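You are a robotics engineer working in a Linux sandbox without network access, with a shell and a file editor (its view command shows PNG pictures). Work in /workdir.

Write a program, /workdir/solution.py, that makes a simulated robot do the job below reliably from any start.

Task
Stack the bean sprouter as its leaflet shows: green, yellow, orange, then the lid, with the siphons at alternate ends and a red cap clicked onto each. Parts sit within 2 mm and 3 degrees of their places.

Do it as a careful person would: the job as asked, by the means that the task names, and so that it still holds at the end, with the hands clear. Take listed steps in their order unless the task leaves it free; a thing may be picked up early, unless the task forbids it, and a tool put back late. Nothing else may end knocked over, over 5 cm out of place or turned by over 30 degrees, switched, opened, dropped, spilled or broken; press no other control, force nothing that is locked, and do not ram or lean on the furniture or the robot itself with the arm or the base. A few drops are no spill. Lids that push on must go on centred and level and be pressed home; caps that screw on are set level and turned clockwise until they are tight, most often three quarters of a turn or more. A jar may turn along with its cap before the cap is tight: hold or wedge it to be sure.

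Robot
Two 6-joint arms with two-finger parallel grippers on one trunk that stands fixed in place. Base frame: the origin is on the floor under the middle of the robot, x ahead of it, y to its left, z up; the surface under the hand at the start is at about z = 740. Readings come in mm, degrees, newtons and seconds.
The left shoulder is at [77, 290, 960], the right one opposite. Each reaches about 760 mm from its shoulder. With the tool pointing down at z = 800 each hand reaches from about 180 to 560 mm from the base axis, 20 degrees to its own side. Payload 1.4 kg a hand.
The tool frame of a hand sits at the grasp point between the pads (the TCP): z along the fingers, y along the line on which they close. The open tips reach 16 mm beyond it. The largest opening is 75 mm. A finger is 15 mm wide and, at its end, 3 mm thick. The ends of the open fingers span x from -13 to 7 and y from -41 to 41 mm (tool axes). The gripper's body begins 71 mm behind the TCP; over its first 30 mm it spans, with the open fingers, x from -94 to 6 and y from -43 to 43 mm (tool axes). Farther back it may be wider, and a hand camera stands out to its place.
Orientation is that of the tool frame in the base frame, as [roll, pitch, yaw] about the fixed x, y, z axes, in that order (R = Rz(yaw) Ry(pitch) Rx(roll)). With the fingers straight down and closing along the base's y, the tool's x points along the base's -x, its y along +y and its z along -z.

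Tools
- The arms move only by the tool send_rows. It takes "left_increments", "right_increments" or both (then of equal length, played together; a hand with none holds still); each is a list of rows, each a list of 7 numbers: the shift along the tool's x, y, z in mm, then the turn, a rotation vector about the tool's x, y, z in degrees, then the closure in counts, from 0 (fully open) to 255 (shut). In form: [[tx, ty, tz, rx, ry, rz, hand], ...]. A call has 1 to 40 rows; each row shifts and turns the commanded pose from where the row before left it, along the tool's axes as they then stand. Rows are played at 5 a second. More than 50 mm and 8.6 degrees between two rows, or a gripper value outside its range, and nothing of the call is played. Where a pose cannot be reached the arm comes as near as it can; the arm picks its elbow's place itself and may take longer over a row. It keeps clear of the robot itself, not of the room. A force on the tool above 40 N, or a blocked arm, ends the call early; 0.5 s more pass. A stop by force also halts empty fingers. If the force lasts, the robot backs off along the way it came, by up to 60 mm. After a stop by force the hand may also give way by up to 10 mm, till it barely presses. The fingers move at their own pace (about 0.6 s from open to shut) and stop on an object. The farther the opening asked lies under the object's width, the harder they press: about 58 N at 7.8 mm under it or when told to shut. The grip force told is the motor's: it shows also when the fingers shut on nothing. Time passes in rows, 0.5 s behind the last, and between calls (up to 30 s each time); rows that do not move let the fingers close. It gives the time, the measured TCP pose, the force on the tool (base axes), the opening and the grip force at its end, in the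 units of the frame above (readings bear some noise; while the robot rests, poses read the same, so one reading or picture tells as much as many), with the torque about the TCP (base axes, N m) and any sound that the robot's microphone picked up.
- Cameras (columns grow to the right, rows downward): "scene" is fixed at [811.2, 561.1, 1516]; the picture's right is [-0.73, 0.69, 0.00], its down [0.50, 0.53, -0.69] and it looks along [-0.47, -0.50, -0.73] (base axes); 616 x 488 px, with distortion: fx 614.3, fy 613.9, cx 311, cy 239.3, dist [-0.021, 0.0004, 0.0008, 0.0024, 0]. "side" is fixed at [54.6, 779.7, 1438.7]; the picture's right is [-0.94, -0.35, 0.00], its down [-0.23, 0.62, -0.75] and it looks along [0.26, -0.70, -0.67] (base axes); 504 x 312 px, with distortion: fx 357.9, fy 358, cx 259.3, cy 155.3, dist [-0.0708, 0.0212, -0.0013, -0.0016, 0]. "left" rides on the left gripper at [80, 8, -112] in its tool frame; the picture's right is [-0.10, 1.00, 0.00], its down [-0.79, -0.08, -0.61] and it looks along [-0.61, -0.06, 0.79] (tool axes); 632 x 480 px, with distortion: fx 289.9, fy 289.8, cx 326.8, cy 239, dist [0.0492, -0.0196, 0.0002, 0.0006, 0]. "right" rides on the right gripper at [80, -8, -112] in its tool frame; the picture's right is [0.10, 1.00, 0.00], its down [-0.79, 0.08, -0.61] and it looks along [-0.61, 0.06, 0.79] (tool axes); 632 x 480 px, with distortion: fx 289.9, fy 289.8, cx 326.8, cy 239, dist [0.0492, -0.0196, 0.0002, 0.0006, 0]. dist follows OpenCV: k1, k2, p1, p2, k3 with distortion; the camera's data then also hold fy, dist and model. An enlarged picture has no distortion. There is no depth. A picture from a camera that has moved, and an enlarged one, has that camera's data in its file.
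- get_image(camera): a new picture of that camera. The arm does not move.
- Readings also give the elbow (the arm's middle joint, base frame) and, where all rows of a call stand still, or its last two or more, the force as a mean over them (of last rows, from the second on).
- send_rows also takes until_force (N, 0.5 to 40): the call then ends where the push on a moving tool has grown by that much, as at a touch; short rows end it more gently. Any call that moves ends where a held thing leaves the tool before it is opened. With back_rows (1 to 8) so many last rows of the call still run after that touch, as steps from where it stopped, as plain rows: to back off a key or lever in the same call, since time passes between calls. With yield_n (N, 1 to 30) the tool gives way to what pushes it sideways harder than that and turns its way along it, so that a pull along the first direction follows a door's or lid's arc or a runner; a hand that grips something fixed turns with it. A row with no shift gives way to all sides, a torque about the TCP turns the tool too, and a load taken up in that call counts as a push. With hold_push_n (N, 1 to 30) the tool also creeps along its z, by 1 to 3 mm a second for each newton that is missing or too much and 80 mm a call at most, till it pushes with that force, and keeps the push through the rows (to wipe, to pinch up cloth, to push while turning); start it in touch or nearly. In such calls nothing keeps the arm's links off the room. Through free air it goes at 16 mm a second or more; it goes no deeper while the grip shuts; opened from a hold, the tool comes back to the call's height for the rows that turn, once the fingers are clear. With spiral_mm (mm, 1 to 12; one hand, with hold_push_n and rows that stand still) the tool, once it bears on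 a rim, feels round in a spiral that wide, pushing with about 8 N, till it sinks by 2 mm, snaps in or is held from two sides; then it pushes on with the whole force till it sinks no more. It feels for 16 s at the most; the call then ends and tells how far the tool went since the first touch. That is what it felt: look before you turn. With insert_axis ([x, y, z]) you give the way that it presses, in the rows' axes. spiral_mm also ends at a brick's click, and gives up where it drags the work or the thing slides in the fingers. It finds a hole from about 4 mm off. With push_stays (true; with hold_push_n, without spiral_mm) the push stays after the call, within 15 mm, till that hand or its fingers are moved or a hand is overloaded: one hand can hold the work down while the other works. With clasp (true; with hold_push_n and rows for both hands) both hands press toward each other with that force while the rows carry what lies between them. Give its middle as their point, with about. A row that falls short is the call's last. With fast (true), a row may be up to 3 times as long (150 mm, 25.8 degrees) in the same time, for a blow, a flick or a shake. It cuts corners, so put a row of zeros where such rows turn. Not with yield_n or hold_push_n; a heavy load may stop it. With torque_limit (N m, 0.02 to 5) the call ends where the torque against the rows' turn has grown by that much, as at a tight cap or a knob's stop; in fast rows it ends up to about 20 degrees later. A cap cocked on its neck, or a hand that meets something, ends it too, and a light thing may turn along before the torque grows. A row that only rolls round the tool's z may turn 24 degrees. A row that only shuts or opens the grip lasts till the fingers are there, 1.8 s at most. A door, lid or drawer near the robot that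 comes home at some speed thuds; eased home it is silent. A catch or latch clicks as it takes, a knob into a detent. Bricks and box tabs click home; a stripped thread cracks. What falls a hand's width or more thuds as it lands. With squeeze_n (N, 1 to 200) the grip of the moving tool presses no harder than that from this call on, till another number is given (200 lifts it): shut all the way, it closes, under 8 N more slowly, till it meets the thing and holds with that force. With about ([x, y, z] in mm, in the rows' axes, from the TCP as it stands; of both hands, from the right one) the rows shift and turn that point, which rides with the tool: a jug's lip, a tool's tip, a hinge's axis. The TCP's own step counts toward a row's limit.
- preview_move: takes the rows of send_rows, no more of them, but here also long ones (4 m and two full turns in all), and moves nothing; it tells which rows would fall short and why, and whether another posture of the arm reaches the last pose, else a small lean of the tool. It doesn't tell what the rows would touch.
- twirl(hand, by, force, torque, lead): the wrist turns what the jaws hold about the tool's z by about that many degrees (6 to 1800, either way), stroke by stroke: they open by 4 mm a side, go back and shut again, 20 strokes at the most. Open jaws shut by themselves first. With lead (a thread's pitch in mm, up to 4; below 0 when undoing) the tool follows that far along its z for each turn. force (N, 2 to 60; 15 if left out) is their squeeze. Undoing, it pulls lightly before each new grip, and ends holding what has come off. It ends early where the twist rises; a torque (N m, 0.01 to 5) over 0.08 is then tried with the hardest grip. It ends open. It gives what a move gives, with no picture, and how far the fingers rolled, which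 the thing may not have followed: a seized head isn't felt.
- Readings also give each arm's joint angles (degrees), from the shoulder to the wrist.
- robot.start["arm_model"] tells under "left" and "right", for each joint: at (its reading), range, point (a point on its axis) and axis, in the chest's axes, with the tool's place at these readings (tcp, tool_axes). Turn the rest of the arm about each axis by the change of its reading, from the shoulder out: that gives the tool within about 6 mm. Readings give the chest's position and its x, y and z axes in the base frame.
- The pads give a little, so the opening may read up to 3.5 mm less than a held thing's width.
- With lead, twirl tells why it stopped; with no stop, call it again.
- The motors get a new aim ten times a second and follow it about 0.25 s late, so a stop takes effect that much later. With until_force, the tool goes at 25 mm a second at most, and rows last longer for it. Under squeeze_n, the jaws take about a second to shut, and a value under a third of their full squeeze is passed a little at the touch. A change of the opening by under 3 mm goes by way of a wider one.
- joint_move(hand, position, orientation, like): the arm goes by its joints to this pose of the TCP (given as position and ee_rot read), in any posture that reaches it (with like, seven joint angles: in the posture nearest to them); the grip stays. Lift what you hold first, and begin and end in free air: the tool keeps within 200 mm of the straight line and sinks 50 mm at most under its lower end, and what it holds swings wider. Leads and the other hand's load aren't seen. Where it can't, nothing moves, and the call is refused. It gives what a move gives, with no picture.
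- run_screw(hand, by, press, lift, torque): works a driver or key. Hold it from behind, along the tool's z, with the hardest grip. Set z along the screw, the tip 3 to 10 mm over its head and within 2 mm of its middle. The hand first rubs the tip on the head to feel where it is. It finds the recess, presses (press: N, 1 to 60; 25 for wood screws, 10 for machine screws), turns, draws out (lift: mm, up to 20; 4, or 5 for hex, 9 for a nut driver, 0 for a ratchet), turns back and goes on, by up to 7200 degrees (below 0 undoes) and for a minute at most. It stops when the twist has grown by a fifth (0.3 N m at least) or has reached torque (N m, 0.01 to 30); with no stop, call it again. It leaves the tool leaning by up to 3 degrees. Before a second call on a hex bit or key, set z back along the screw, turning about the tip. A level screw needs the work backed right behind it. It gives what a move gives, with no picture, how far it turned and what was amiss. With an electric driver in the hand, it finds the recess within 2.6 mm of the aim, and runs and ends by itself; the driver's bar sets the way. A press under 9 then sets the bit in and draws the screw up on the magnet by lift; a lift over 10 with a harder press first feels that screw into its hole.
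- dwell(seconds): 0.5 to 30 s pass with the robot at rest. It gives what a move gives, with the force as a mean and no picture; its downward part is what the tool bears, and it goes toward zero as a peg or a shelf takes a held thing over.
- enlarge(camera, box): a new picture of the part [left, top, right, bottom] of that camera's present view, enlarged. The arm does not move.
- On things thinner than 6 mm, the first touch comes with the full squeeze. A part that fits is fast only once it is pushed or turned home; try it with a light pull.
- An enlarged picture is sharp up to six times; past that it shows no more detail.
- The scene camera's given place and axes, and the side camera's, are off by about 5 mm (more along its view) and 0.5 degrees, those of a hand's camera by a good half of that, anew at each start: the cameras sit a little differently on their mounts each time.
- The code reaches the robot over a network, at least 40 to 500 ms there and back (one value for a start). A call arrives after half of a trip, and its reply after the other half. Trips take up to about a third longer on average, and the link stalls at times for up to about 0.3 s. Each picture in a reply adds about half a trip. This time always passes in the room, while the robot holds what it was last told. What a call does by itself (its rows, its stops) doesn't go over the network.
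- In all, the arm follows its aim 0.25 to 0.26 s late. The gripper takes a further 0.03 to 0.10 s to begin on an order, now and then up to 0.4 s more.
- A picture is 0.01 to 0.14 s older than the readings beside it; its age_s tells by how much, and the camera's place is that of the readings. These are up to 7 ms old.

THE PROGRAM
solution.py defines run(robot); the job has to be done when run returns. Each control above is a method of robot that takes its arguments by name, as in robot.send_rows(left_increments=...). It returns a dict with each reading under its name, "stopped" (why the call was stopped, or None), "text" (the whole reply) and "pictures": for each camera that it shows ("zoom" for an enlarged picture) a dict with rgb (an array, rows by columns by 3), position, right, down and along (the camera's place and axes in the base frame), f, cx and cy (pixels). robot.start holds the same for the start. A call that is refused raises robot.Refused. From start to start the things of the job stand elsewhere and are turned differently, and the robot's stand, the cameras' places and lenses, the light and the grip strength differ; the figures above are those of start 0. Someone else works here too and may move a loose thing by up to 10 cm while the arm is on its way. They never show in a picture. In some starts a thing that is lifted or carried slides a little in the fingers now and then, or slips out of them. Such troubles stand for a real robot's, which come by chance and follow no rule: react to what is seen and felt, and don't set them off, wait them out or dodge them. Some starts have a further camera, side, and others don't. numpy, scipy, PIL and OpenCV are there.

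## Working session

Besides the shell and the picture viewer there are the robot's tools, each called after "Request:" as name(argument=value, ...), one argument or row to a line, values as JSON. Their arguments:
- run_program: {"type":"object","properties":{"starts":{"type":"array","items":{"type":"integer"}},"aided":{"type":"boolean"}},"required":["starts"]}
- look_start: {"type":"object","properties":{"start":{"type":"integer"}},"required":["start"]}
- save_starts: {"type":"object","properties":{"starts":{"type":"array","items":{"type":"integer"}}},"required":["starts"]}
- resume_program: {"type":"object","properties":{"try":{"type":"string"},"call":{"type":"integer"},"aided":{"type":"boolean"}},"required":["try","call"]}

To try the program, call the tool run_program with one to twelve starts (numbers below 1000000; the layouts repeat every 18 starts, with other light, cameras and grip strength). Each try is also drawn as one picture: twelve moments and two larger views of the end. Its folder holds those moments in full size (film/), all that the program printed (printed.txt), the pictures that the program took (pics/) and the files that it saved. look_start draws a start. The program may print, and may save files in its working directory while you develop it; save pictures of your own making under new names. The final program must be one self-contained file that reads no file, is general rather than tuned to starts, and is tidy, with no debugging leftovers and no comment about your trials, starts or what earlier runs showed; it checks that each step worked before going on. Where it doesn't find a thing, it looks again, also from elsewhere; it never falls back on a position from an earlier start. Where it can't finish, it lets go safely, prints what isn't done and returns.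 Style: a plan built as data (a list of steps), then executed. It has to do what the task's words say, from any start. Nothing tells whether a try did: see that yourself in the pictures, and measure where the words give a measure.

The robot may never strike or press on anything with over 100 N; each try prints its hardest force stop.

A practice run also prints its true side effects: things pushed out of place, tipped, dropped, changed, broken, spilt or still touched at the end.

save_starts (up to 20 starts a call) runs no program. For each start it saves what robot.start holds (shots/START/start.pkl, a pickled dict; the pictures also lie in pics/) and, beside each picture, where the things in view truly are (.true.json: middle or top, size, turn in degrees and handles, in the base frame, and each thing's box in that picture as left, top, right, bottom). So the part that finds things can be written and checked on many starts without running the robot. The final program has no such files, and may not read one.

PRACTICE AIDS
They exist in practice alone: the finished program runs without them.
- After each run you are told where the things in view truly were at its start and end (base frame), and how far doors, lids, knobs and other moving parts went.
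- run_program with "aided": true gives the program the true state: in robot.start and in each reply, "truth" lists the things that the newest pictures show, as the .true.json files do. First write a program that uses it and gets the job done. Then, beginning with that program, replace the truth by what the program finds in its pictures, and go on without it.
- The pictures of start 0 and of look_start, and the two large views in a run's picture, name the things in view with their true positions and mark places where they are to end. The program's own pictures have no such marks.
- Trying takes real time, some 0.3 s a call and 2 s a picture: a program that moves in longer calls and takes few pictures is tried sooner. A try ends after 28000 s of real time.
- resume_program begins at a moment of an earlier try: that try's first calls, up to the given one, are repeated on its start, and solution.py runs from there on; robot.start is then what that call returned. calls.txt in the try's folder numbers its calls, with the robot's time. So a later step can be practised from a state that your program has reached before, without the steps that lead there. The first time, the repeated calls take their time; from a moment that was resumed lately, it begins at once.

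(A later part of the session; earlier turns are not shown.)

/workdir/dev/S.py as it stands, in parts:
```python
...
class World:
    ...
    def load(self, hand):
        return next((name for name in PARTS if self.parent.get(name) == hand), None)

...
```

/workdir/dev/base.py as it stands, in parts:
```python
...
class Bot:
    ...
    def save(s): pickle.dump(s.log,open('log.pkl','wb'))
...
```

View /workdir/runs/041_start125/film.png

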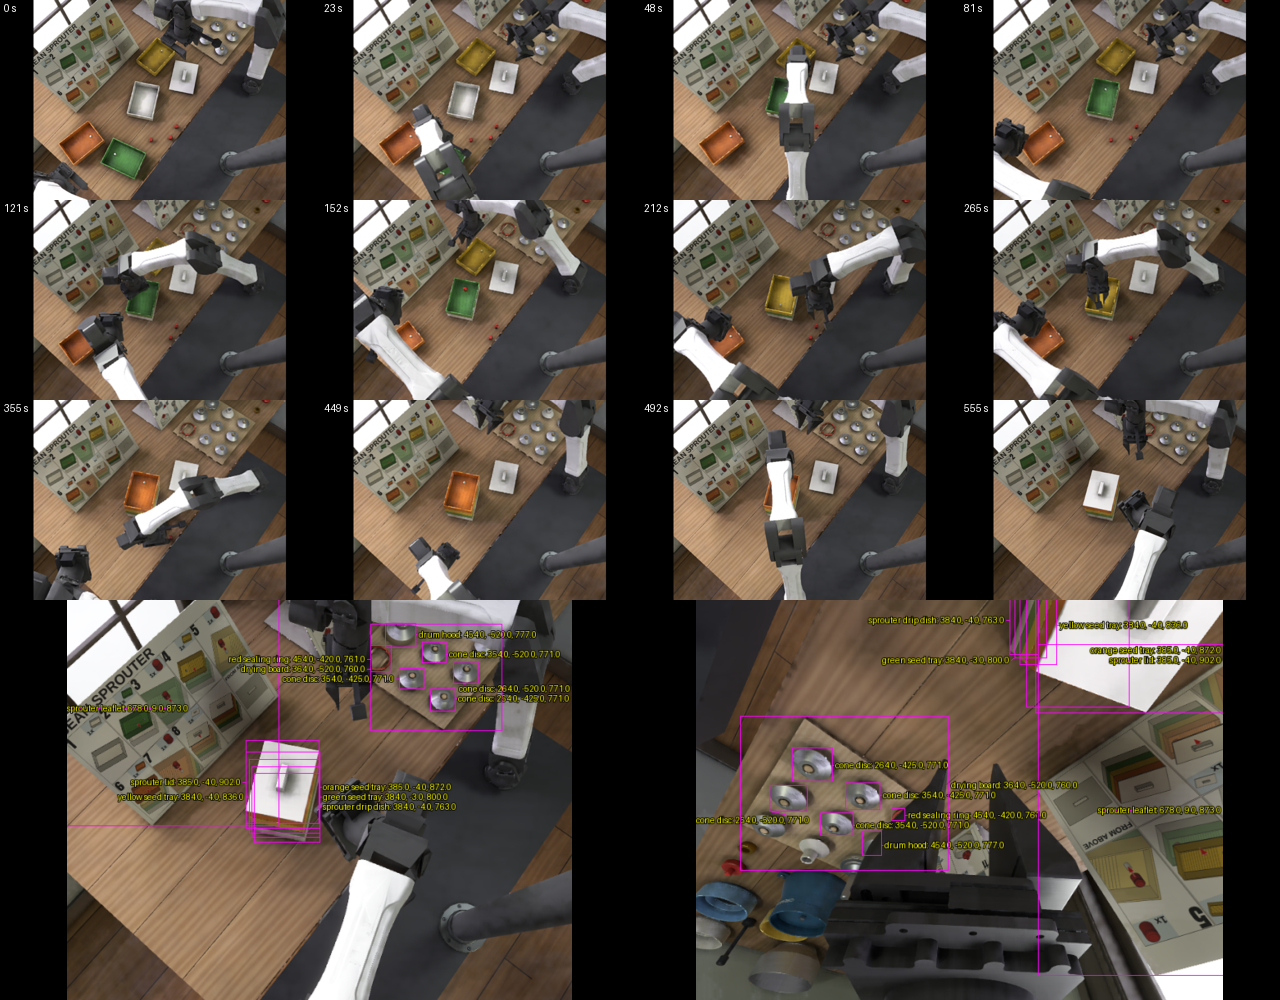

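Request:
run_program(
  starts=[133,134,135,136,137,138,139,140,141,142,143,144],
)

```text
start 133: the program ran to its end; ended at 626 s after 593 calls; force stops 0; side effects: none; picture: runs/042_start133/film.png
truly, at the start (base frame, mm): sprouter drip dish middle [504.0, -66.0, 763.0], turned -14.0 degrees; green seed tray middle [375.0, 230.0, 762.0], turned -95.0 degrees; yellow seed tray middle [580.0, -237.0, 762.0], turned -9.0 degrees; orange seed tray middle [535.0, 211.0, 762.0], turned -88.0 degrees; sprouter lid middle [353.0, -317.0, 756.0], turned 91.0 degrees; siphon cap middle [336.0, 70.0, 750.0], turned -157.0 degrees; siphon cap middle [340.0, 24.0, 750.0], turned -123.0 degrees; siphon cap middle [358.0, -150.0, 750.0], turned 54.0 degrees; cone disc middle [364.0, -475.0, 771.0], turned -90.0 degrees; cone disc middle [454.0, -475.0, 771.0], turned -90.0 degrees; cone disc middle [364.0, -570.0, 771.0], turned -90.0 degrees; red sealing ring middle [554.0, -470.0, 761.0], turned -90.0 degrees; cone disc middle [454.0, -570.0, 771.0], turned -90.0 degrees
truly, at the end (base frame, mm): sprouter drip dish middle [504.0, -66.0, 763.0], turned -14.0 degrees; green seed tray middle [505.0, -65.0, 800.0], turned 166.0 degrees; yellow seed tray middle [505.0, -65.0, 836.0], turned -14.0 degrees; orange seed tray middle [506.0, -65.0, 872.0], turned 166.0 degrees; sprouter lid middle [506.0, -65.0, 902.0], turned 166.0 degrees; siphon cap middle [546.0, -75.0, 837.0], turned 175.0 degrees; siphon cap middle [466.0, -54.0, 873.0], turned -151.0 degrees; siphon cap middle [464.0, -55.0, 801.0], turned 9.0 degrees; sprouter leaflet middle [777.0, 44.0, 873.0], turned -89.0 degrees
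green on dish: 0.4 mm and 0.2 degrees off
cap on green: clicked
yellow on green: 0.8 mm and 0.1 degrees off
cap on yellow: clicked
orange on yellow: 0.5 mm and 0.0 degrees off
cap on orange: clicked
lid on orange: 0.5 mm and 0.0 degrees off
The sprouter is stacked.

start 134: the program ran to its end; ended at 469 s after 506 calls; force stops 0; side effects: none; picture: runs/042_start134/film.png
truly, at the start (base frame, mm): sprouter drip dish middle [449.0, 173.0, 763.0], turned -104.0 degrees; green seed tray middle [214.0, 423.0, 762.0], turned 79.0 degrees; yellow seed tray middle [435.0, -130.0, 762.0], turned -147.0 degrees; orange seed tray middle [414.0, 382.0, 762.0], turned 32.0 degrees; sprouter lid middle [230.0, -25.0, 756.0], turned 100.0 degrees; siphon cap middle [238.0, 224.0, 750.0], turned -39.0 degrees; siphon cap middle [233.0, 124.0, 750.0], turned 172.0 degrees; siphon cap middle [227.0, 179.0, 750.0], turned -49.0 degrees; cone disc middle [304.0, -325.0, 771.0], turned -90.0 degrees; red sealing ring middle [404.0, -320.0, 761.0], turned -90.0 degrees; cone disc middle [214.0, -325.0, 771.0], turned -90.0 degrees; sprouter leaflet middle [648.0, 178.0, 873.0], turned -89.0 degrees; drum hood middle [404.0, -420.0, 777.0], turned -90.0 degrees; drying board middle [314.0, -420.0, 760.0], turned -90.0 degrees; cone disc middle [214.0, -420.0, 771.0], turned -90.0 degrees
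truly, at the end (base frame, mm): sprouter drip dish middle [449.0, 173.0, 763.0], turned -104.0 degrees; green seed tray middle [448.0, 173.0, 800.0], turned 76.0 degrees; yellow seed tray middle [449.0, 173.0, 836.0], turned -104.0 degrees; orange seed tray middle [448.0, 173.0, 872.0], turned 76.0 degrees; sprouter lid middle [448.0, 173.0, 902.0], turned -104.0 degrees; siphon cap middle [458.0, 214.0, 801.0], turned -157.0 degrees; siphon cap middle [458.0, 214.0, 873.0], turned 145.0 degrees; siphon cap middle [439.0, 132.0, 837.0], turned 103.0 degrees; sprouter leaflet middle [648.0, 178.0, 873.0], turned -89.0 degrees; cone disc middle [304.0, -325.0, 771.0], turned -90.0 degrees; red sealing ring middle [404.0, -320.0, 761.0], turned -90.0 degrees; cone disc middle [214.0, -325.0, 771.0], turned -90.0 degrees
green on dish: 0.7 mm and 0.0 degrees off
cap on green: clicked
yellow on green: 0.2 mm and 0.1 degrees off
cap on yellow: clicked
orange on yellow: 0.5 mm and 0.3 degrees off
cap on orange: clicked
lid on orange: 0.1 mm and 0.4 degrees off
The sprouter is stacked.

start 135: the program ran to its end; ended at 392 s after 447 calls; force stops 0; side effects: none; picture: runs/042_start135/film.png
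truly, at the start (base frame, mm): sprouter drip dish middle [410.0, 157.0, 763.0], turned -43.0 degrees; green seed tray middle [325.0, 363.0, 762.0], turned 102.0 degrees; yellow seed tray middle [448.0, -45.0, 762.0], turned -95.0 degrees; orange seed tray middle [495.0, 403.0, 762.0], turned 88.0 degrees; sprouter lid middle [300.0, -81.0, 756.0], turned 96.0 degrees; siphon cap middle [209.0, 350.0, 750.0], turned 172.0 degrees; siphon cap middle [281.0, 218.0, 750.0], turned 142.0 degrees; siphon cap middle [240.0, 151.0, 750.0], turned 91.0 degrees; cone disc middle [264.0, -275.0, 771.0], turned -90.0 degrees; cone disc middle [354.0, -275.0, 771.0], turned -90.0 degrees; red sealing ring middle [454.0, -270.0, 761.0], turned -90.0 degrees; cone disc middle [264.0, -370.0, 771.0], turned -90.0 degrees; cone disc middle [354.0, -370.0, 771.0], turned -90.0 degrees; drying board middle [364.0, -370.0, 760.0], turned -90.0 degrees; sprouter leaflet middle [687.0, 169.0, 873.0], turned -91.0 degrees; drum hood middle [454.0, -370.0, 777.0], turned -90.0 degrees
truly, at the end (base frame, mm): sprouter drip dish middle [410.0, 157.0, 763.0], turned -43.0 degrees; green seed tray middle [410.0, 157.0, 800.0], turned 136.0 degrees; yellow seed tray middle [411.0, 157.0, 836.0], turned -44.0 degrees; orange seed tray middle [410.0, 157.0, 872.0], turned 136.0 degrees; sprouter lid middle [410.0, 157.0, 902.0], turned 136.0 degrees; siphon cap middle [380.0, 186.0, 873.0], turned -7.0 degrees; siphon cap middle [380.0, 186.0, 801.0], turned 83.0 degrees; siphon cap middle [441.0, 128.0, 837.0], turned -129.0 degrees; cone disc middle [354.0, -275.0, 771.0], turned -90.0 degrees; red sealing ring middle [454.0, -270.0, 761.0], turned -90.0 degrees; cone disc middle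 [264.0, -275.0, 771.0], turned -90.0 degrees; sprouter leaflet middle [687.0, 169.0, 873.0], turned -91.0 degrees; drum hood middle [454.0, -370.0, 777.0], turned -90.0 degrees; cone disc middle [354.0, -370.0, 771.0], turned -90.0 degrees; drying board middle [364.0, -370.0, 760.0], turned -90.0 degrees; cone disc middle [264.0, -370.0, 771.0], turned -90.0 degrees
green on dish: 0.7 mm and 0.1 degrees off
cap on green: clicked
yellow on green: 0.6 mm and 0.2 degrees off
cap on yellow: clicked
orange on yellow: 0.7 mm and 0.1 degrees off
cap on orange: clicked
lid on orange: 0.4 mm and 0.0 degrees off
The sprouter is stacked.

start 136: the program ran to its end; ended at 495 s after 517 calls; force stops 0; side effects: none; picture: runs/042_start136/film.png
truly, at the start (base frame, mm): sprouter drip dish middle [427.0, 63.0, 763.0], turned 180.0 degrees; green seed tray middle [334.0, 263.0, 762.0], turned 79.0 degrees; yellow seed tray middle [525.0, -178.0, 762.0], turned -71.0 degrees; orange seed tray middle [529.0, 297.0, 762.0], turned -156.0 degrees; sprouter lid middle [327.0, -147.0, 756.0], turned -66.0 degrees; siphon cap middle [452.0, 156.0, 750.0], turned -48.0 degrees; siphon cap middle [313.0, 33.0, 750.0], turned -14.0 degrees; siphon cap middle [256.0, -1.0, 750.0], turned 45.0 degrees; cone disc middle [314.0, -375.0, 771.0], turned -90.0 degrees; cone disc middle [404.0, -375.0, 771.0], turned -90.0 degrees; red sealing ring middle [504.0, -370.0, 761.0], turned -90.0 degrees; cone disc middle [314.0, -470.0, 771.0], turned -90.0 degrees; cone disc middle [404.0, -470.0, 771.0], turned -90.0 degrees; drying board middle [414.0, -470.0, 760.0], turned -90.0 degrees
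truly, at the end (base frame, mm): sprouter drip dish middle [427.0, 63.0, 763.0], turned 180.0 degrees; green seed tray middle [427.0, 63.0, 800.0], turned 180.0 degrees; yellow seed tray middle [427.0, 64.0, 836.0], turned 0.0 degrees; orange seed tray middle [427.0, 64.0, 872.0], turned 180.0 degrees; sprouter lid middle [427.0, 63.0, 902.0], turned 0.0 degrees; siphon cap middle [469.0, 63.0, 837.0], turned -29.0 degrees; siphon cap middle [385.0, 64.0, 873.0], turned 164.0 degrees; cone disc middle [404.0, -375.0, 771.0], turned -90.0 degrees; cone disc middle [314.0, -375.0, 771.0], turned -90.0 degrees; red sealing ring middle [504.0, -370.0, 761.0], turned -90.0 degrees
green on dish: 0.6 mm and 0.1 degrees off
cap on green: clicked
yellow on green: 0.4 mm and 0.1 degrees off
cap on yellow: clicked
orange on yellow: 0.5 mm and 0.0 degrees off
cap on orange: clicked
lid on orange: 0.2 mm and 0.0 degrees off
The sprouter is stacked.

start 137: the program ran to its end; ended at 751 s after 621 calls; force stops 0; side effects: none; picture: runs/042_start137/film.png
truly, at the start (base frame, mm): sprouter drip dish middle [549.0, 211.0, 763.0], turned 63.0 degrees; green seed tray middle [419.0, 474.0, 762.0], turned 15.0 degrees; yellow seed tray middle [614.0, -81.0, 762.0], turned -161.0 degrees; orange seed tray middle [661.0, 430.0, 762.0], turned -179.0 degrees; sprouter lid middle [423.0, -85.0, 756.0], turned -118.0 degrees; siphon cap middle [395.0, 242.0, 750.0], turned 94.0 degrees; siphon cap middle [469.0, 69.0, 750.0], turned -60.0 degrees; siphon cap middle [430.0, 164.0, 750.0], turned -159.0 degrees; cone disc middle [414.0, -275.0, 771.0], turned -90.0 degrees; cone disc middle [504.0, -275.0, 771.0], turned -90.0 degrees; cone disc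 middle [414.0, -370.0, 771.0], turned -90.0 degrees; cone disc middle [504.0, -370.0, 771.0], turned -90.0 degrees; red sealing ring middle [604.0, -270.0, 761.0], turned -90.0 degrees
truly, at the end (base frame, mm): sprouter drip dish middle [549.0, 211.0, 763.0], turned 63.0 degrees; green seed tray middle [549.0, 212.0, 800.0], turned -117.0 degrees; yellow seed tray middle [549.0, 211.0, 836.0], turned 63.0 degrees; orange seed tray middle [549.0, 212.0, 872.0], turned -117.0 degrees; sprouter lid middle [550.0, 211.0, 902.0], turned -117.0 degrees; siphon cap middle [530.0, 174.0, 873.0], turned 82.0 degrees; siphon cap middle [568.0, 249.0, 837.0], turned -43.0 degrees; siphon cap middle [530.0, 174.0, 801.0], turned 54.0 degrees; sprouter leaflet middle [826.0, 116.0, 873.0], turned -92.0 degrees; cone disc middle [414.0, -275.0, 771.0], turned -90.0 degrees; cone disc middle [504.0, -275.0, 771.0], turned -90.0 degrees
green onto dish: green not seen where expected
green on dish: 0.1 mm and 0.3 degrees off
cap on green: clicked
yellow on green: 0.5 mm and 0.0 degrees off
cap on yellow: clicked
orange on yellow: 0.4 mm and 0.2 degrees off
cap on orange: clicked
lid on orange: 0.7 mm and 0.1 degrees off
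The sprouter is stacked.

start 138: the program ran to its end; ended at 487 s after 462 calls; force stops 0; side effects: none; picture: runs/042_start138/film.png
truly, at the start (base frame, mm): sprouter drip dish middle [515.0, 236.0, 763.0], turned -93.0 degrees; green seed tray middle [323.0, 369.0, 762.0], turned 48.0 degrees; yellow seed tray middle [535.0, -12.0, 762.0], turned 83.0 degrees; orange seed tray middle [515.0, 413.0, 762.0], turned 98.0 degrees; sprouter lid middle [350.0, -135.0, 756.0], turned 117.0 degrees; siphon cap middle [417.0, 247.0, 750.0], turned -96.0 degrees; siphon cap middle [529.0, 128.0, 750.0], turned -67.0 degrees; siphon cap middle [286.0, 122.0, 750.0], turned 157.0 degrees; cone disc middle [314.0, -325.0, 771.0], turned -90.0 degrees; cone disc middle [404.0, -325.0, 771.0], turned -90.0 degrees; red sealing ring middle [504.0, -320.0, 761.0], turned -90.0 degrees; cone disc middle [314.0, -420.0, 771.0], turned -90.0 degrees; cone disc middle [404.0, -420.0, 771.0], turned -90.0 degrees; drying board middle [414.0, -420.0, 760.0], turned -90.0 degrees; drum hood middle [504.0, -420.0, 777.0], turned -90.0 degrees; sprouter leaflet middle [748.0, 178.0, 873.0], turned -83.0 degrees
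truly, at the end (base frame, mm): sprouter drip dish middle [515.0, 236.0, 763.0], turned -93.0 degrees; green seed tray middle [515.0, 236.0, 800.0], turned -93.0 degrees; yellow seed tray middle [514.0, 236.0, 836.0], turned 87.0 degrees; orange seed tray middle [514.0, 236.0, 872.0], turned -93.0 degrees; sprouter lid middle [514.0, 235.0, 902.0], turned 87.0 degrees; siphon cap middle [517.0, 278.0, 837.0], turned -68.0 degrees; siphon cap middle [513.0, 194.0, 801.0], turned 110.0 degrees; siphon cap middle [512.0, 194.0, 873.0], turned -86.0 degrees; sprouter leaflet middle [748.0, 178.0, 873.0], turned -83.0 degrees
green on dish: 0.6 mm and 0.0 degrees off
cap on green: clicked
yellow on green: 0.7 mm and 0.1 degrees off
cap on yellow: clicked
orange on yellow: 0.7 mm and 0.0 degrees off
cap on orange: clicked
lid on orange: 0.4 mm and 0.2 degrees off
The sprouter is stacked.

start 139: the program ran to its end; ended at 501 s after 512 calls; force stops 0; side effects: none; picture: runs/042_start139/film.png
truly, at the start (base frame, mm): sprouter drip dish middle [424.0, 198.0, 763.0], turned 3.0 degrees; green seed tray middle [313.0, 397.0, 762.0], turned -68.0 degrees; yellow seed tray middle [563.0, 27.0, 762.0], turned -92.0 degrees; orange seed tray middle [533.0, 368.0, 762.0], turned 11.0 degrees; sprouter lid middle [366.0, -115.0, 756.0], turned -174.0 degrees; siphon cap middle [373.0, 94.0, 750.0], turned -35.0 degrees; siphon cap middle [273.0, 196.0, 750.0], turned -123.0 degrees; siphon cap middle [430.0, 46.0, 750.0], turned 149.0 degrees; cone disc middle [314.0, -275.0, 771.0], turned -90.0 degrees; cone disc middle [404.0, -275.0, 771.0], turned -90.0 degrees; cone disc middle [314.0, -370.0, 771.0], turned -90.0 degrees; red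 sealing ring middle [504.0, -270.0, 761.0], turned -90.0 degrees; cone disc middle [404.0, -370.0, 771.0], turned -90.0 degrees; drying board middle [414.0, -370.0, 760.0], turned -90.0 degrees; drum hood middle [504.0, -370.0, 777.0], turned -90.0 degrees; sprouter leaflet middle [744.0, 203.0, 873.0], turned -88.0 degrees
truly, at the end (base frame, mm): sprouter drip dish middle [424.0, 198.0, 763.0], turned 3.0 degrees; green seed tray middle [423.0, 198.0, 800.0], turned 3.0 degrees; yellow seed tray middle [423.0, 198.0, 836.0], turned -176.0 degrees; orange seed tray middle [423.0, 198.0, 872.0], turned 3.0 degrees; sprouter lid middle [423.0, 198.0, 902.0], turned -177.0 degrees; siphon cap middle [465.0, 200.0, 801.0], turned -32.0 degrees; siphon cap middle [381.0, 195.0, 837.0], turned -44.0 degrees; siphon cap middle [465.0, 200.0, 873.0], turned -178.0 degrees; cone disc middle [314.0, -275.0, 771.0], turned -90.0 degrees; cone disc middle [404.0, -275.0, 771.0], turned -90.0 degrees; sprouter leaflet middle [744.0, 203.0, 873.0], turned -88.0 degrees; red sealing ring middle [504.0, -270.0, 761.0], turned -90.0 degrees
green on dish: 0.7 mm and 0.0 degrees off
cap on green: clicked
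yellow on green: 0.5 mm and 0.1 degrees off
cap on yellow: clicked
orange on yellow: 0.4 mm and 0.1 degrees off
cap on orange: clicked
lid on orange: 0.6 mm and 0.0 degrees off
The sprouter is stacked.

start 140: the program ran to its end; ended at 440 s after 458 calls; force stops 0; side effects: none; picture: runs/042_start140/film.png
truly, at the start (base frame, mm): sprouter drip dish middle [443.0, 119.0, 763.0], turned -87.0 degrees; green seed tray middle [304.0, 316.0, 762.0], turned -90.0 degrees; yellow seed tray middle [528.0, -79.0, 762.0], turned -116.0 degrees; orange seed tray middle [492.0, 330.0, 762.0], turned -86.0 degrees; sprouter lid middle [356.0, -91.0, 756.0], turned -85.0 degrees; siphon cap middle [311.0, 134.0, 750.0], turned -7.0 degrees; siphon cap middle [292.0, 57.0, 750.0], turned -94.0 degrees; siphon cap middle [256.0, -20.0, 750.0], turned -49.0 degrees; cone disc middle [314.0, -325.0, 771.0], turned -90.0 degrees; cone disc middle [404.0, -325.0, 771.0], turned -90.0 degrees; red sealing ring middle [504.0, -320.0, 761.0], turned -90.0 degrees; cone disc middle [404.0, -420.0, 771.0], turned -90.0 degrees; drying board middle [414.0, -420.0, 760.0], turned -90.0 degrees; drum hood middle [504.0, -420.0, 777.0], turned -90.0 degrees
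truly, at the end (base frame, mm): sprouter drip dish middle [443.0, 119.0, 763.0], turned -87.0 degrees; green seed tray middle [443.0, 119.0, 800.0], turned 93.0 degrees; yellow seed tray middle [443.0, 119.0, 836.0], turned -87.0 degrees; orange seed tray middle [443.0, 119.0, 872.0], turned 93.0 degrees; sprouter lid middle [443.0, 119.0, 902.0], turned -87.0 degrees; siphon cap middle [441.0, 161.0, 801.0], turned 71.0 degrees; siphon cap middle [445.0, 77.0, 837.0], turned 88.0 degrees; siphon cap middle [441.0, 161.0, 873.0], turned -90.0 degrees; sprouter leaflet middle [751.0, 188.0, 873.0], turned -83.0 degrees; cone disc middle [314.0, -325.0, 771.0], turned -90.0 degrees; cone disc middle [404.0, -325.0, 771.0], turned -90.0 degrees
green on dish: 0.3 mm and 0.0 degrees off
cap on green: clicked
yellow on green: 0.5 mm and 0.0 degrees off
cap on yellow: clicked
orange on yellow: 0.4 mm and 0.1 degrees off
cap onto orange: cap 3 not seen where expected
cap on orange: clicked
lid on orange: 0.3 mm and 0.2 degrees off
The sprouter is stacked.

start 141: the program ran to its end; ended at 732 s after 505 calls; force stops 0; side effects: none; picture: runs/042_start141/film.png
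truly, at the start (base frame, mm): sprouter drip dish middle [452.0, 57.0, 763.0], turned 1.0 degrees; green seed tray middle [307.0, 257.0, 762.0], turned -97.0 degrees; yellow seed tray middle [512.0, -161.0, 762.0], turned -120.0 degrees; orange seed tray middle [472.0, 301.0, 762.0], turned 108.0 degrees; sprouter lid middle [314.0, -252.0, 756.0], turned 81.0 degrees; siphon cap middle [307.0, 27.0, 750.0], turned -160.0 degrees; siphon cap middle [289.0, 87.0, 750.0], turned -161.0 degrees; siphon cap middle [333.0, -43.0, 750.0], turned -3.0 degrees; cone disc middle [354.0, -425.0, 771.0], turned -90.0 degrees; cone disc middle [264.0, -425.0, 771.0], turned -90.0 degrees; red sealing ring middle [454.0, -420.0, 761.0], turned -90.0 degrees; cone disc middle [354.0, -520.0, 771.0], turned -90.0 degrees; cone disc middle [264.0, -520.0, 771.0], turned -90.0 degrees; drying board middle [364.0, -520.0, 760.0], turned -90.0 degrees; drum hood middle [454.0, -520.0, 777.0], turned -90.0 degrees; sprouter leaflet middle [716.0, 71.0, 873.0], turned -91.0 degrees
truly, at the end (base frame, mm): sprouter drip dish middle [452.0, 57.0, 763.0], turned 1.0 degrees; green seed tray middle [452.0, 58.0, 800.0], turned -179.0 degrees; yellow seed tray middle [452.0, 57.0, 836.0], turned 1.0 degrees; orange seed tray middle [452.0, 58.0, 872.0], turned -179.0 degrees; sprouter lid middle [452.0, 58.0, 902.0], turned 1.0 degrees; siphon cap middle [494.0, 58.0, 837.0], turned 170.0 degrees; siphon cap middle [410.0, 57.0, 873.0], turned -23.0 degrees; siphon cap middle [410.0, 57.0, 801.0], turned 58.0 degrees; sprouter leaflet middle [716.0, 71.0, 873.0], turned -91.0 degrees
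green on dish: 1.0 mm and 0.3 degrees off
cap on green: clicked
yellow on green: 0.9 mm and 0.0 degrees off
cap on yellow: clicked
orange on yellow: 0.2 mm and 0.1 degrees off
cap on orange: clicked
lid on orange: 0.3 mm and 0.0 degrees off
The sprouter is stacked.

start 142: the program ran to its end; ended at 454 s after 477 calls; force stops 0; side effects: none; picture: runs/042_start142/film.png
truly, at the start (base frame, mm): sprouter drip dish middle [385.0, 158.0, 763.0], turned -2.0 degrees; green seed tray middle [251.0, 314.0, 762.0], turned -87.0 degrees; yellow seed tray middle [459.0, -17.0, 762.0], turned 99.0 degrees; orange seed tray middle [507.0, 369.0, 762.0], turned 91.0 degrees; sprouter lid middle [258.0, -40.0, 756.0], turned -86.0 degrees; siphon cap middle [276.0, 99.0, 750.0], turned -22.0 degrees; siphon cap middle [207.0, 120.0, 750.0], turned -8.0 degrees; siphon cap middle [282.0, 180.0, 750.0], turned -170.0 degrees; cone disc middle [264.0, -325.0, 771.0], turned -90.0 degrees; cone disc middle [354.0, -325.0, 771.0], turned -90.0 degrees; red sealing ring middle [454.0, -320.0, 761.0], turned -90.0 degrees; cone disc middle [264.0, -420.0, 771.0], turned -90.0 degrees; cone disc middle [354.0, -420.0, 771.0], turned -90.0 degrees; sprouter leaflet middle [659.0, 38.0, 873.0], turned -93.0 degrees; drying board middle [364.0, -420.0, 760.0], turned -90.0 degrees
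truly, at the end (base frame, mm): sprouter drip dish middle [385.0, 158.0, 763.0], turned -2.0 degrees; green seed tray middle [384.0, 158.0, 800.0], turned -2.0 degrees; yellow seed tray middle [385.0, 159.0, 836.0], turned 178.0 degrees; orange seed tray middle [385.0, 159.0, 872.0], turned -2.0 degrees; sprouter lid middle [384.0, 158.0, 902.0], turned -2.0 degrees; siphon cap middle [426.0, 157.0, 801.0], turned -23.0 degrees; siphon cap middle [427.0, 157.0, 873.0], turned -70.0 degrees; siphon cap middle [343.0, 160.0, 837.0], turned -67.0 degrees; sprouter leaflet middle [659.0, 38.0, 873.0], turned -93.0 degrees; cone disc middle [354.0, -325.0, 771.0], turned -90.0 degrees; cone disc middle [264.0, -325.0, 771.0], turned -90.0 degrees; red sealing ring middle [454.0, -320.0, 761.0], turned -90.0 degrees
green on dish: 0.1 mm and 0.0 degrees off
cap on green: clicked
yellow onto green: yellow not seen where expected
yellow on green: 0.7 mm and 0.3 degrees off
cap on yellow: clicked
orange on yellow: 0.4 mm and 0.0 degrees off
cap on orange: clicked
lid on orange: 0.2 mm and 0.2 degrees off
The sprouter is stacked.

start 143: the program ran to its end; ended at 463 s after 519 calls; force stops 0; side effects: none; picture: runs/042_start143/film.png
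truly, at the start (base frame, mm): sprouter drip dish middle [384.0, -4.0, 763.0], turned -63.0 degrees; green seed tray middle [289.0, 234.0, 762.0], turned 14.0 degrees; yellow seed tray middle [479.0, -204.0, 762.0], turned -90.0 degrees; orange seed tray middle [465.0, 296.0, 762.0], turned -101.0 degrees; sprouter lid middle [319.0, -210.0, 756.0], turned 116.0 degrees; siphon cap middle [253.0, 107.0, 750.0], turned -93.0 degrees; siphon cap middle [195.0, 48.0, 750.0], turned 104.0 degrees; siphon cap middle [205.0, -5.0, 750.0], turned 34.0 degrees; cone disc middle [354.0, -425.0, 771.0], turned -90.0 degrees; cone disc middle [264.0, -425.0, 771.0], turned -90.0 degrees; red sealing ring middle [454.0, -420.0, 761.0], turned -90.0 degrees; cone disc middle [354.0, -520.0, 771.0], turned -90.0 degrees; cone disc middle [264.0, -520.0, 771.0], turned -90.0 degrees; drying board middle [364.0, -520.0, 760.0], turned -90.0 degrees; drum hood middle [454.0, -520.0, 777.0], turned -90.0 degrees; sprouter leaflet middle [678.0, 9.0, 873.0], turned -91.0 degrees
truly, at the end (base frame, mm): sprouter drip dish middle [384.0, -4.0, 763.0], turned -63.0 degrees; green seed tray middle [385.0, -3.0, 800.0], turned -63.0 degrees; yellow seed tray middle [385.0, -3.0, 836.0], turned 117.0 degrees; orange seed tray middle [385.0, -4.0, 872.0], turned -63.0 degrees; sprouter lid middle [384.0, -3.0, 902.0], turned 117.0 degrees; siphon cap middle [404.0, -41.0, 801.0], turned -127.0 degrees; siphon cap middle [404.0, -41.0, 873.0], turned -140.0 degrees; siphon cap middle [366.0, 34.0, 837.0], turned 15.0 degrees; cone disc middle [354.0, -425.0, 771.0], turned -90.0 degrees; cone disc middle [264.0, -425.0, 771.0], turned -90.0 degrees; red sealing ring middle [454.0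, -420.0, 761.0], turned -90.0 degrees; sprouter leaflet middle [678.0, 9.0, 873.0], turned -91.0 degrees; cone disc middle [354.0, -520.0, 771.0], turned -90.0 degrees; cone disc middle [264.0, -520.0, 771.0], turned -90.0 degrees; drum hood middle [454.0, -520.0, 777.0], turned -90.0 degrees; drying board middle [364.0, -520.0, 760.0], turned -90.0 degrees
green on dish: 0.4 mm and 0.1 degrees off
cap on green: clicked
yellow on green: 0.6 mm and 0.1 degrees off
cap on yellow: clicked
orange on yellow: 0.1 mm and 0.0 degrees off
cap on orange: clicked
lid on orange: 0.5 mm and 0.2 degrees off
The sprouter is stacked.

start 144: the program ran to its end; ended at 730 s after 595 calls; force stops 0; side effects: none; picture: runs/042_start144/film.png
truly, at the start (base frame, mm): sprouter drip dish middle [411.0, 45.0, 763.0], turned 89.0 degrees; green seed tray middle [313.0, 353.0, 762.0], turned 70.0 degrees; yellow seed tray middle [489.0, -167.0, 762.0], turned 111.0 degrees; orange seed tray middle [542.0, 310.0, 762.0], turned -121.0 degrees; sprouter lid middle [301.0, -153.0, 756.0], turned 134.0 degrees; siphon cap middle [316.0, 200.0, 750.0], turned -49.0 degrees; siphon cap middle [267.0, 156.0, 750.0], turned 11.0 degrees; siphon cap middle [253.0, 107.0, 750.0], turned 77.0 degrees; cone disc middle [264.0, -375.0, 771.0], turned -90.0 degrees; cone disc middle [354.0, -375.0, 771.0], turned -90.0 degrees; red sealing ring middle [454.0, -370.0, 761.0], turned -90.0 degrees; cone disc middle [264.0, -470.0, 771.0], turned -90.0 degrees; cone disc middle [354.0, -470.0, 771.0], turned -90.0 degrees; sprouter leaflet middle [689.0, -31.0, 873.0], turned -91.0 degrees; drying board middle [364.0, -470.0, 760.0], turned -90.0 degrees; drum hood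 middle [454.0, -470.0, 777.0], turned -90.0 degrees
truly, at the end (base frame, mm): sprouter drip dish middle [411.0, 45.0, 763.0], turned 89.0 degrees; green seed tray middle [411.0, 46.0, 800.0], turned -91.0 degrees; yellow seed tray middle [412.0, 46.0, 836.0], turned 89.0 degrees; orange seed tray middle [412.0, 46.0, 872.0], turned -91.0 degrees; sprouter lid middle [411.0, 46.0, 902.0], turned 89.0 degrees; siphon cap middle [411.0, 4.0, 873.0], turned 40.0 degrees; sprouter leaflet middle [689.0, -31.0, 873.0], turned -91.0 degrees; cone disc middle [354.0, -375.0, 771.0], turned -90.0 degrees; cone disc middle [264.0, -375.0, 771.0], turned -90.0 degrees; red sealing ring middle [454.0, -370.0, 761.0], turned -90.0 degrees
green onto dish: green not seen where expected
green on dish: 0.7 mm and 0.1 degrees off
cap on green: clicked
yellow on green: 0.4 mm and 0.0 degrees off
cap on yellow: clicked
orange onto yellow: orange not seen where expected
orange on yellow: 0.2 mm and 0.2 degrees off
cap on orange: clicked
lid on orange: 0.7 mm and 0.1 degrees off
The sprouter is stacked.
```

```bash
cd /workdir && ls runs/042_start133/pics | wc -l && ls runs/042_start133/pics | tail -24 && tail -22 runs/042_start133/calls.txt && cat runs/042_start133/pics/$(ls runs/042_start133/pics | grep json | tail -1); ls dev dev/src; cat dev/build.py
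```

```text
750
618_right.json
618_right.png
619_zoom.json
619_zoom.png
620_zoom.json
620_zoom.png
621_zoom.json
621_zoom.png
625_zoom.json
625_zoom.png
626_right.json
626_right.png
627_zoom.json
627_zoom.png
628_zoom.json
628_zoom.png
629_zoom.json
629_zoom.png
630_zoom.json
630_zoom.png
631_zoom.json
631_zoom.png
632_zoom.json
632_zoom.png
572 608.7 s send_rows
573 608.9 s get_image
574 609.2 s enlarge
575 609.6 s enlarge
576 609.9 s enlarge
577 613.3 s send_rows
578 613.5 s get_image
579 613.8 s enlarge
580 614.1 s enlarge
581 614.4 s enlarge
582 616.7 s send_rows
583 618.6 s send_rows
584 619.0 s enlarge
585 619.3 s get_image
586 619.6 s enlarge
587 620.0 s enlarge
588 620.8 s enlarge
589 621.1 s enlarge
590 621.4 s enlarge
591 621.7 s enlarge
592 623.2 s preview_move
593 625.6 s send_rows
{"position": [386.8, -53.1, 1022.4], "right": [0.0804, 0.9847, -0.1549], "down": [0.4358, 0.1049, 0.8939], "along": [0.8965, -0.1394, -0.4207], "f": 432.2, "cx": 279.8, "cy": 348.1, "age_s": 0.03}dev:
S.py
S_old.py
__pycache__
base.py
build.py
cal2.py
cal3.py
cal4.py
col.py
e2
e3
ed.py
ev.py
ev2.py
ev2show.py
exp.py
final_035.py
final_040.py
fmax
free.py
hb.py
intr.py
kin.py
lg
mv.py
near.py
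ov.py
pl.py
push.py
rc.py
refit.py
rel.py
res.py
sf.py
sip.py
sl.py
sm
src
src_ctx7
src_ctx8
t1.py
t2.py
t3.py
t4.py
t5.py
t6.py
t7.py
t8.py
t9.py
tc.py
tight.py
tt
util.py
v1.py
x_topple.py

dev/src:
00_head.py
10_geometry.py
20_vision.py
30_arm.py
40_belief.py
50_eyes.py
60_motion.py
70_planner.py
80_job.py
90_dev.py
import glob,sys
def build(dev=True):
    out=''
    for f in sorted(glob.glob('/workdir/dev/src/*.py')):
        if not dev and 'dev' in f.split('/')[-1]: continue
        out+=''.join(l for l in open(f) if dev or '# DEV' not in l)
    return out.rstrip()+'\n'
if __name__=='__main__':
    open('/workdir/dev/S.py','w').write(build())
    if len(sys.argv)>1: open('/workdir/solution.py','w').write(build(sys.argv[1]=='dev'))
```

View /workdir/runs/042_start133/film.png

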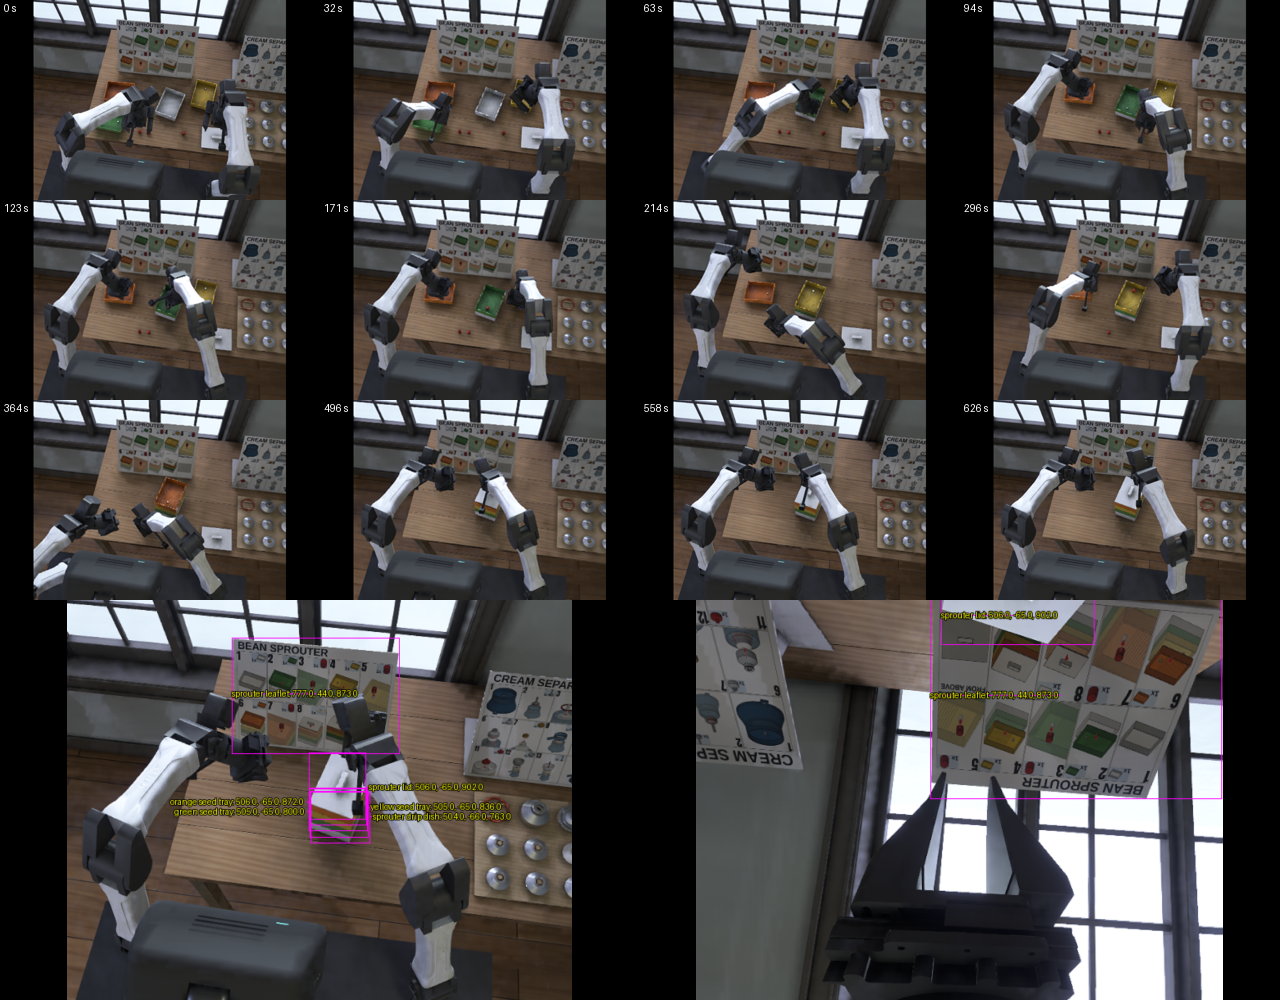

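```bash
cd /workdir && python3 - <<'E'
from PIL import Image
import json
d='runs/042_start133/pics/'
ns=['629_zoom','630_zoom','631_zoom','632_zoom']
W=Image.new('RGB',(1270,980))
for i,n in enumerate(ns):
    W.paste(Image.open(d+n+'.png'),((i%2)*635,(i//2)*490)); print(n,json.load(open(d+n+'.json')))
W.save('pics/a.png')
E
awk '$2>395' runs/042_start133/calls.txt | awk '{printf "%s:%s:%s ", $1,int($2),substr($4,1,1)}' | fold -w 200; cat dev/src/90_dev.py | head -150; cat dev/rel.py | head -40
```

```text
629_zoom {'position': [-73.8, -97.7, 2040.3], 'right': [0.1391, -0.9903, 0.0], 'down': [-0.8959, -0.1258, -0.4261], 'along': [0.4219, 0.0593, -0.9047], 'f': 2438.7, 'cx': 227.0, 'cy': 239.2, 'age_s': 0.063}
630_zoom {'position': [528.8, -694.9, 1459.3], 'right': [0.9526, 0.3044, 0.0], 'down': [0.2231, -0.6982, -0.6803], 'along': [-0.2071, 0.648, -0.7329], 'f': 993.2, 'cx': 50.5, 'cy': 170.4, 'age_s': 0.055}
631_zoom {'position': [429.6, 241.6, 1031.0], 'right': [0.9813, 0.1709, 0.0883], 'down': [-0.0616, -0.1551, 0.986], 'along': [0.1822, -0.973, -0.1417], 'f': 722.8, 'cx': 286.5, 'cy': 586.1, 'age_s': 0.029}
632_zoom {'position': [386.8, -53.1, 1022.4], 'right': [0.0804, 0.9847, -0.1549], 'down': [0.4358, 0.1049, 0.8939], 'along': [0.8965, -0.1394, -0.4207], 'f': 432.2, 'cx': 279.8, 'cy': 348.1, 'age_s': 0.03}
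368:397:s 369:400:s 370:402:s 371:402:e 372:403:e 373:403:e 374:403:e 375:404:e 376:404:e 377:404:e 378:405:e 379:407:s 380:408:s 381:410:s 382:411:s 383:412:e 384:412:e 385:412:e 386:413:e 387:414:e 
388:414:e 389:415:e 390:415:e 391:417:s 392:417:p 393:419:s 394:419:g 395:420:g 396:420:g 397:421:p 398:421:p 399:421:p 400:421:p 401:422:p 402:430:s 403:432:s 404:432:e 405:434:s 406:434:g 407:436:s 
408:436:g 409:438:s 410:438:g 411:441:s 412:441:g 413:441:e 414:442:p 415:442:p 416:442:p 417:443:p 418:449:s 419:450:p 420:451:s 421:452:g 422:452:e 423:452:e 424:453:e 425:456:s 426:459:s 427:462:s 
428:462:g 429:462:e 430:463:e 431:463:e 432:467:s 433:467:g 434:467:e 435:468:e 436:468:e 437:471:s 438:471:g 439:471:e 440:472:e 441:472:e 442:474:s 443:474:g 444:474:e 445:475:e 446:475:e 447:477:s 
448:480:s 449:482:s 450:485:s 451:487:s 452:490:s 453:490:g 454:490:e 455:491:e 456:491:e 457:496:s 458:498:s 459:501:s 460:504:s 461:506:s 462:507:g 463:507:e 464:507:e 465:507:e 466:511:s 467:511:g 
468:511:e 469:512:e 470:512:e 471:514:s 472:516:s 473:516:e 474:517:g 475:517:e 476:518:e 477:519:e 478:519:e 479:519:e 480:520:e 481:521:g 482:521:g 483:522:g 484:522:p 485:523:s 486:524:g 487:525:s 
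488:525:g 489:527:s 490:527:g 491:529:s 492:529:g 493:532:s 494:532:g 495:532:e 496:533:p 497:534:s 498:534:g 499:535:e 500:535:e 501:535:e 502:538:s 503:541:s 504:543:s 505:544:g 506:544:e 507:544:e 
508:544:e 509:548:s 510:548:g 511:548:e 512:548:e 513:549:e 514:551:s 515:553:s 516:553:e 517:553:g 518:553:e 519:554:e 520:554:e 521:555:e 522:555:e 523:555:e 524:556:g 525:557:g 526:557:g 527:558:p 
528:559:s 529:559:g 530:560:s 531:561:g 532:562:s 533:563:g 534:564:s 535:564:g 536:567:s 537:567:g 538:567:e 539:568:p 540:569:s 541:569:g 542:570:e 543:570:e 544:570:e 545:573:s 546:576:s 547:579:s 
548:581:s 549:581:g 550:582:e 551:582:e 552:582:e 553:587:s 554:590:s 555:592:s 556:593:g 557:593:e 558:593:e 559:594:e 560:597:s 561:597:g 562:597:e 563:598:e 564:598:e 565:600:s 566:600:g 567:601:e 
568:601:e 569:601:e 570:603:s 571:606:s 572:608:s 573:608:g 574:609:e 575:609:e 576:609:e 577:613:s 578:613:g 579:613:e 580:614:e 581:614:e 582:616:s 583:618:s 584:619:e 585:619:g 586:619:e 587:620:e 
588:620:e 589:621:e 590:621:e 591:621:e 592:623:p 593:625:s 
import os as _os, time as _time, pickle as _pickle
np.set_printoptions(precision=1, suppress=True, linewidth=200)
DEVS = {"n": 0, "t": 0.0, "truth": {}, "file": None, "fit": 0, "t0": _time.time()}
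_NAMES = {'green seed tray': 'green', 'yellow seed tray': 'yellow', 'orange seed tray': 'orange', 'sprouter drip dish': 'dish', 'sprouter lid': 'lid', 'siphon cap': 'cap'}


def log(*a):
    if DEVS["file"]:
        print(f"[{DEVS['n']} {DEVS['t']:.0f}s {_time.time() - DEVS['t0']:.0f}r]", *a, file=DEVS["file"], flush=True)


def _truth(kind, T):
    ts = [t for t in DEVS["truth"] or [] if _NAMES.get(t['name']) == kind]
    if not ts:
        return ""
    c = apply(T, (0, 0, (32 if kind == 'lid' else TOP[kind]) / 2))
    t = min(ts, key=lambda t: norm(c - t['centre']))
    return f"true {t['centre']} {t['yaw']} tilt {t.get('tilt')} err {c - t['centre']}"


class spy:
    def __init__(self, robot):
        self.r, self.start, self.Refused = robot, robot.start, robot.Refused
        DEVS["file"] = open("log.txt", "w"); _os.makedirs("fits", exist_ok=True)
        import builtins
        globals()["print"] = lambda *a, **k: (builtins.print(*a, **k), None if k else log("PRINT", *a))

    def __getattr__(self, key):
        def call(**kw):
            DEVS["n"] += 1
            if DEVS["n"] - DEVS.get("last", 0) > 420:
                raise RuntimeError("dev abort")
            if key == "send_rows" and DEVS.get("drop"):
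                (k, rows), = kw.items()
                n = max(int(len(rows) * DEVS.pop("drop")), 1)
                self.r.send_rows(**{k: rows[:n]}); self.r.send_rows(**{k: [[0] * 6 + [150]] * 2})
                log("FUMBLE", n, len(rows)); kw = {k: [[0] * 6 + [255]] * 2}; DEVS["last"] = DEVS["n"]
            r = getattr(self.r, key)(**kw)
            DEVS["t"] = r.get("time_s", DEVS["t"]); DEVS["truth"] = r.get("truth") or DEVS["truth"]
            if key == "send_rows":
                h = [h for h in HANDS if h + "_increments" in kw][0]
                log("  rows", h, len(kw[h + "_increments"]), np.array(r[h + "_position"]), "F", np.array(r[h + "_ft_force"]), "gap", r[h + "_finger_gap"], r["stopped"] or "", r.get("heard") or "",
                    *[l[50:140] for l in r["text"].split("\n") if "short" in l])
            if key == "preview_move" and "short" in r["text"]:
                log("  preview", r["text"][25:110].replace("\n", " "))
            return r
        return call


def log_move(job, m):
    w = job.world
    a, b = w.frame(m.name) @ m.grasp, job.goal(m) @ m.grasp
    log("MOVE", m.name, m.hand, "cost", round(m.cost, 1), "base", m.base, "grasp", m.grasp[:3, 3], "lean", round(180 - tilt_of(m.grasp)),
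        "q", w.arms[m.hand].inverse(a).round(), w.arms[m.hand].inverse(b).round(), "to", job.goal(m)[:3, 3], "off", w.offsets(m.hand))


def log_sits(job, name, base):
    w = job.world
    log("sits", name, job.offset(name, base), (w.frame(name) - w.frame(base))[:2, 3], _truth(kind_of(name), w.frame(name)), _truth(base, w.frame(base)))


_fit_pose = fit_pose


def fit_pose(view, kind, guess, doubt, start, reach, *rest):
    f = _fit_pose(view, kind, guess, doubt, start, reach, *rest)
    if DEVS["file"] and f.seen > 0.15:
        DEVS["fit"] += 1
        n = DEVS["fit"]
        log(f"    fit#{n} {view.camera} {kind} sup {f.support:.2f} seen {f.seen:.2f} sur {f.surprise:.1f} sc {view.scale(f.pose[:3, 3]):.1f} d", to_vector(inv(guess) @ f.pose), _truth(kind, f.pose))
        if not hasattr(view, "file"):
            view.file = f"fits/{n}.jpg"
            cv2.imwrite(view.file, view.rgb[..., ::-1].astype(np.uint8), [1, 96, cv2.IMWRITE_JPEG_SAMPLING_FACTOR, cv2.IMWRITE_JPEG_SAMPLING_FACTOR_444])
        meta = {k: getattr(view, k) for k in ("camera", "size", "focal", "centre", "dist", "pose", "file")}
        _pickle.dump((meta, cv2.imencode(".png", view.hidden)[1], (kind, guess, doubt, start, reach, *rest), tuple(f), DEVS["truth"]), open(f"fits/{n}.pkl", "wb"))
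    return f


def _truths(job, m):
    def err(name):
        kind, T = kind_of(name), job.world.frame(name)
        c = apply(T, (0, 0, (32 if kind == 'lid' else TOP[kind]) / 2))
        es = [c - t['centre'] for t in DEVS["truth"] or [] if _NAMES.get(t['name']) == kind]
        return min(es, key=norm) if es else np.full(3, np.nan)
    return f"relerr {err(m.name) - err(m.base)}"


def log_stack(job, name, base):
    w = job.world
    t = {_NAMES.get(t['name']): np.array(t['centre'][:2]) for t in DEVS["truth"] or []}
    out = []
    for n in [n for n in w.base_of if n not in CAPS]:
        b = (w.frame("dish")[:3, :3] @ ((inv(w.frame("dish")) @ w.frame(n))[:3, 3] * (1, 1, 0)))[:2]
        true = t[n] - t["dish"] if n in t and "dish" in t else np.full(2, np.nan)
        out.append(f"{n} {b} t{true} e{b - true}")
    log("stack", *out)


_START = int(_os.getcwd().rpartition("start")[2]) if "_start" in _os.getcwd() else 0
_RNG = np.random.default_rng(_START)


def sabotage(move, count, aside):
    if 1000 <= _START < 2000 and count == 0:
        return unit(_RNG.normal(size=2)) * (2.6 if move.name in CAPS else 4.5)
    return aside


def fumble(job, move):
    if 4000 <= _START < 5000 and move.name not in DEVS and move.name not in CAPS:
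        DEVS[move.name] = 1; w = job.world; now = w.frame(move.name)[:3, 3]
        props = [n for n in w.in_view() if n != move.name and n not in w.base_of]
        props.sort(key=lambda n: norm(w.frame(n)[:3, 3] - now) + 100 * (n in CAPS) + 60 * (n == "lid"))
        for n in props:
            p = w.frame(n)[:3, 3]; d = unit((now - p) * (1, 1, 0) + _RNG.normal(size=3) * (40, 40, 0))
            to = p + d * (_RNG.uniform(20, 45) if n in CAPS else _RNG.uniform(50, 100)) + (0, 0, TOP[kind_of(n)] + 35)
            try:
                job.make_room(move.hand, [shift(*(to - now)) @ w.frame(move.hand)], p)
                job.mover.travel(move.hand, shift(*(to - now)) @ w.frame(move.hand))
            except Trouble:
                continue
            log("FUMBLE on", n); DEVS["drop"] = 1.0
            job.mover.play(move.hand, [w.arms[move.hand].reading])
    if 2000 <= _START < 4000 and move.name not in DEVS and (move.name in CAPS) == (_START < 3000):
        DEVS[move.name] = 1
        DEVS["drop"] = _RNG.uniform(0.25, 0.8)
import sys,re,glob,numpy as np
np.set_printoptions(precision=2,suppress=True)
E={}
for f in [f for r in sys.argv[1:] for f in glob.glob(f'/workdir/runs/{int(r):03d}_*/log.txt')]:
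    L=open(f).read().split('\n'); cur=None
    for i,l in enumerate(L):
        if ' MOVE ' in l: cur=l.split('MOVE ')[1].split()[0]; cur=cur if cur in('cap','lid','green') else 'tray'
        if '] sits' in l:
            e=[np.array(x.split(),float) for x in re.findall(r'err \[([^]]*)\]',l)]
            if len(e)==2: E.setdefault('sits '+cur+(' after' if '] stack' in L[i+1] else ' before'),[]).append(e[0]-e[1])
        m=re.search(r'\] (miss|enter) .*relerr \[([^]]*)\]',l)
        if m and 'nan' not in l: E.setdefault(m[1]+' '+cur,[]).append(np.array(m[2].split(),float))
        if '] stack' in l:
            for n,e in re.findall(r'(\w+) \[[^]]*\] t\[[^]]*\] e\[([^]]*)\]',l):
                if 'nan' not in e: E.setdefault('stack '+n,[]).append(np.array(e.split(),float))
for k in sorted(E):
    a=np.array(E[k]); print(k,len(a),'mean',a.mean(0),'rms',np.sqrt((a**2).mean(0)),'max',np.abs(a).max(0))
```

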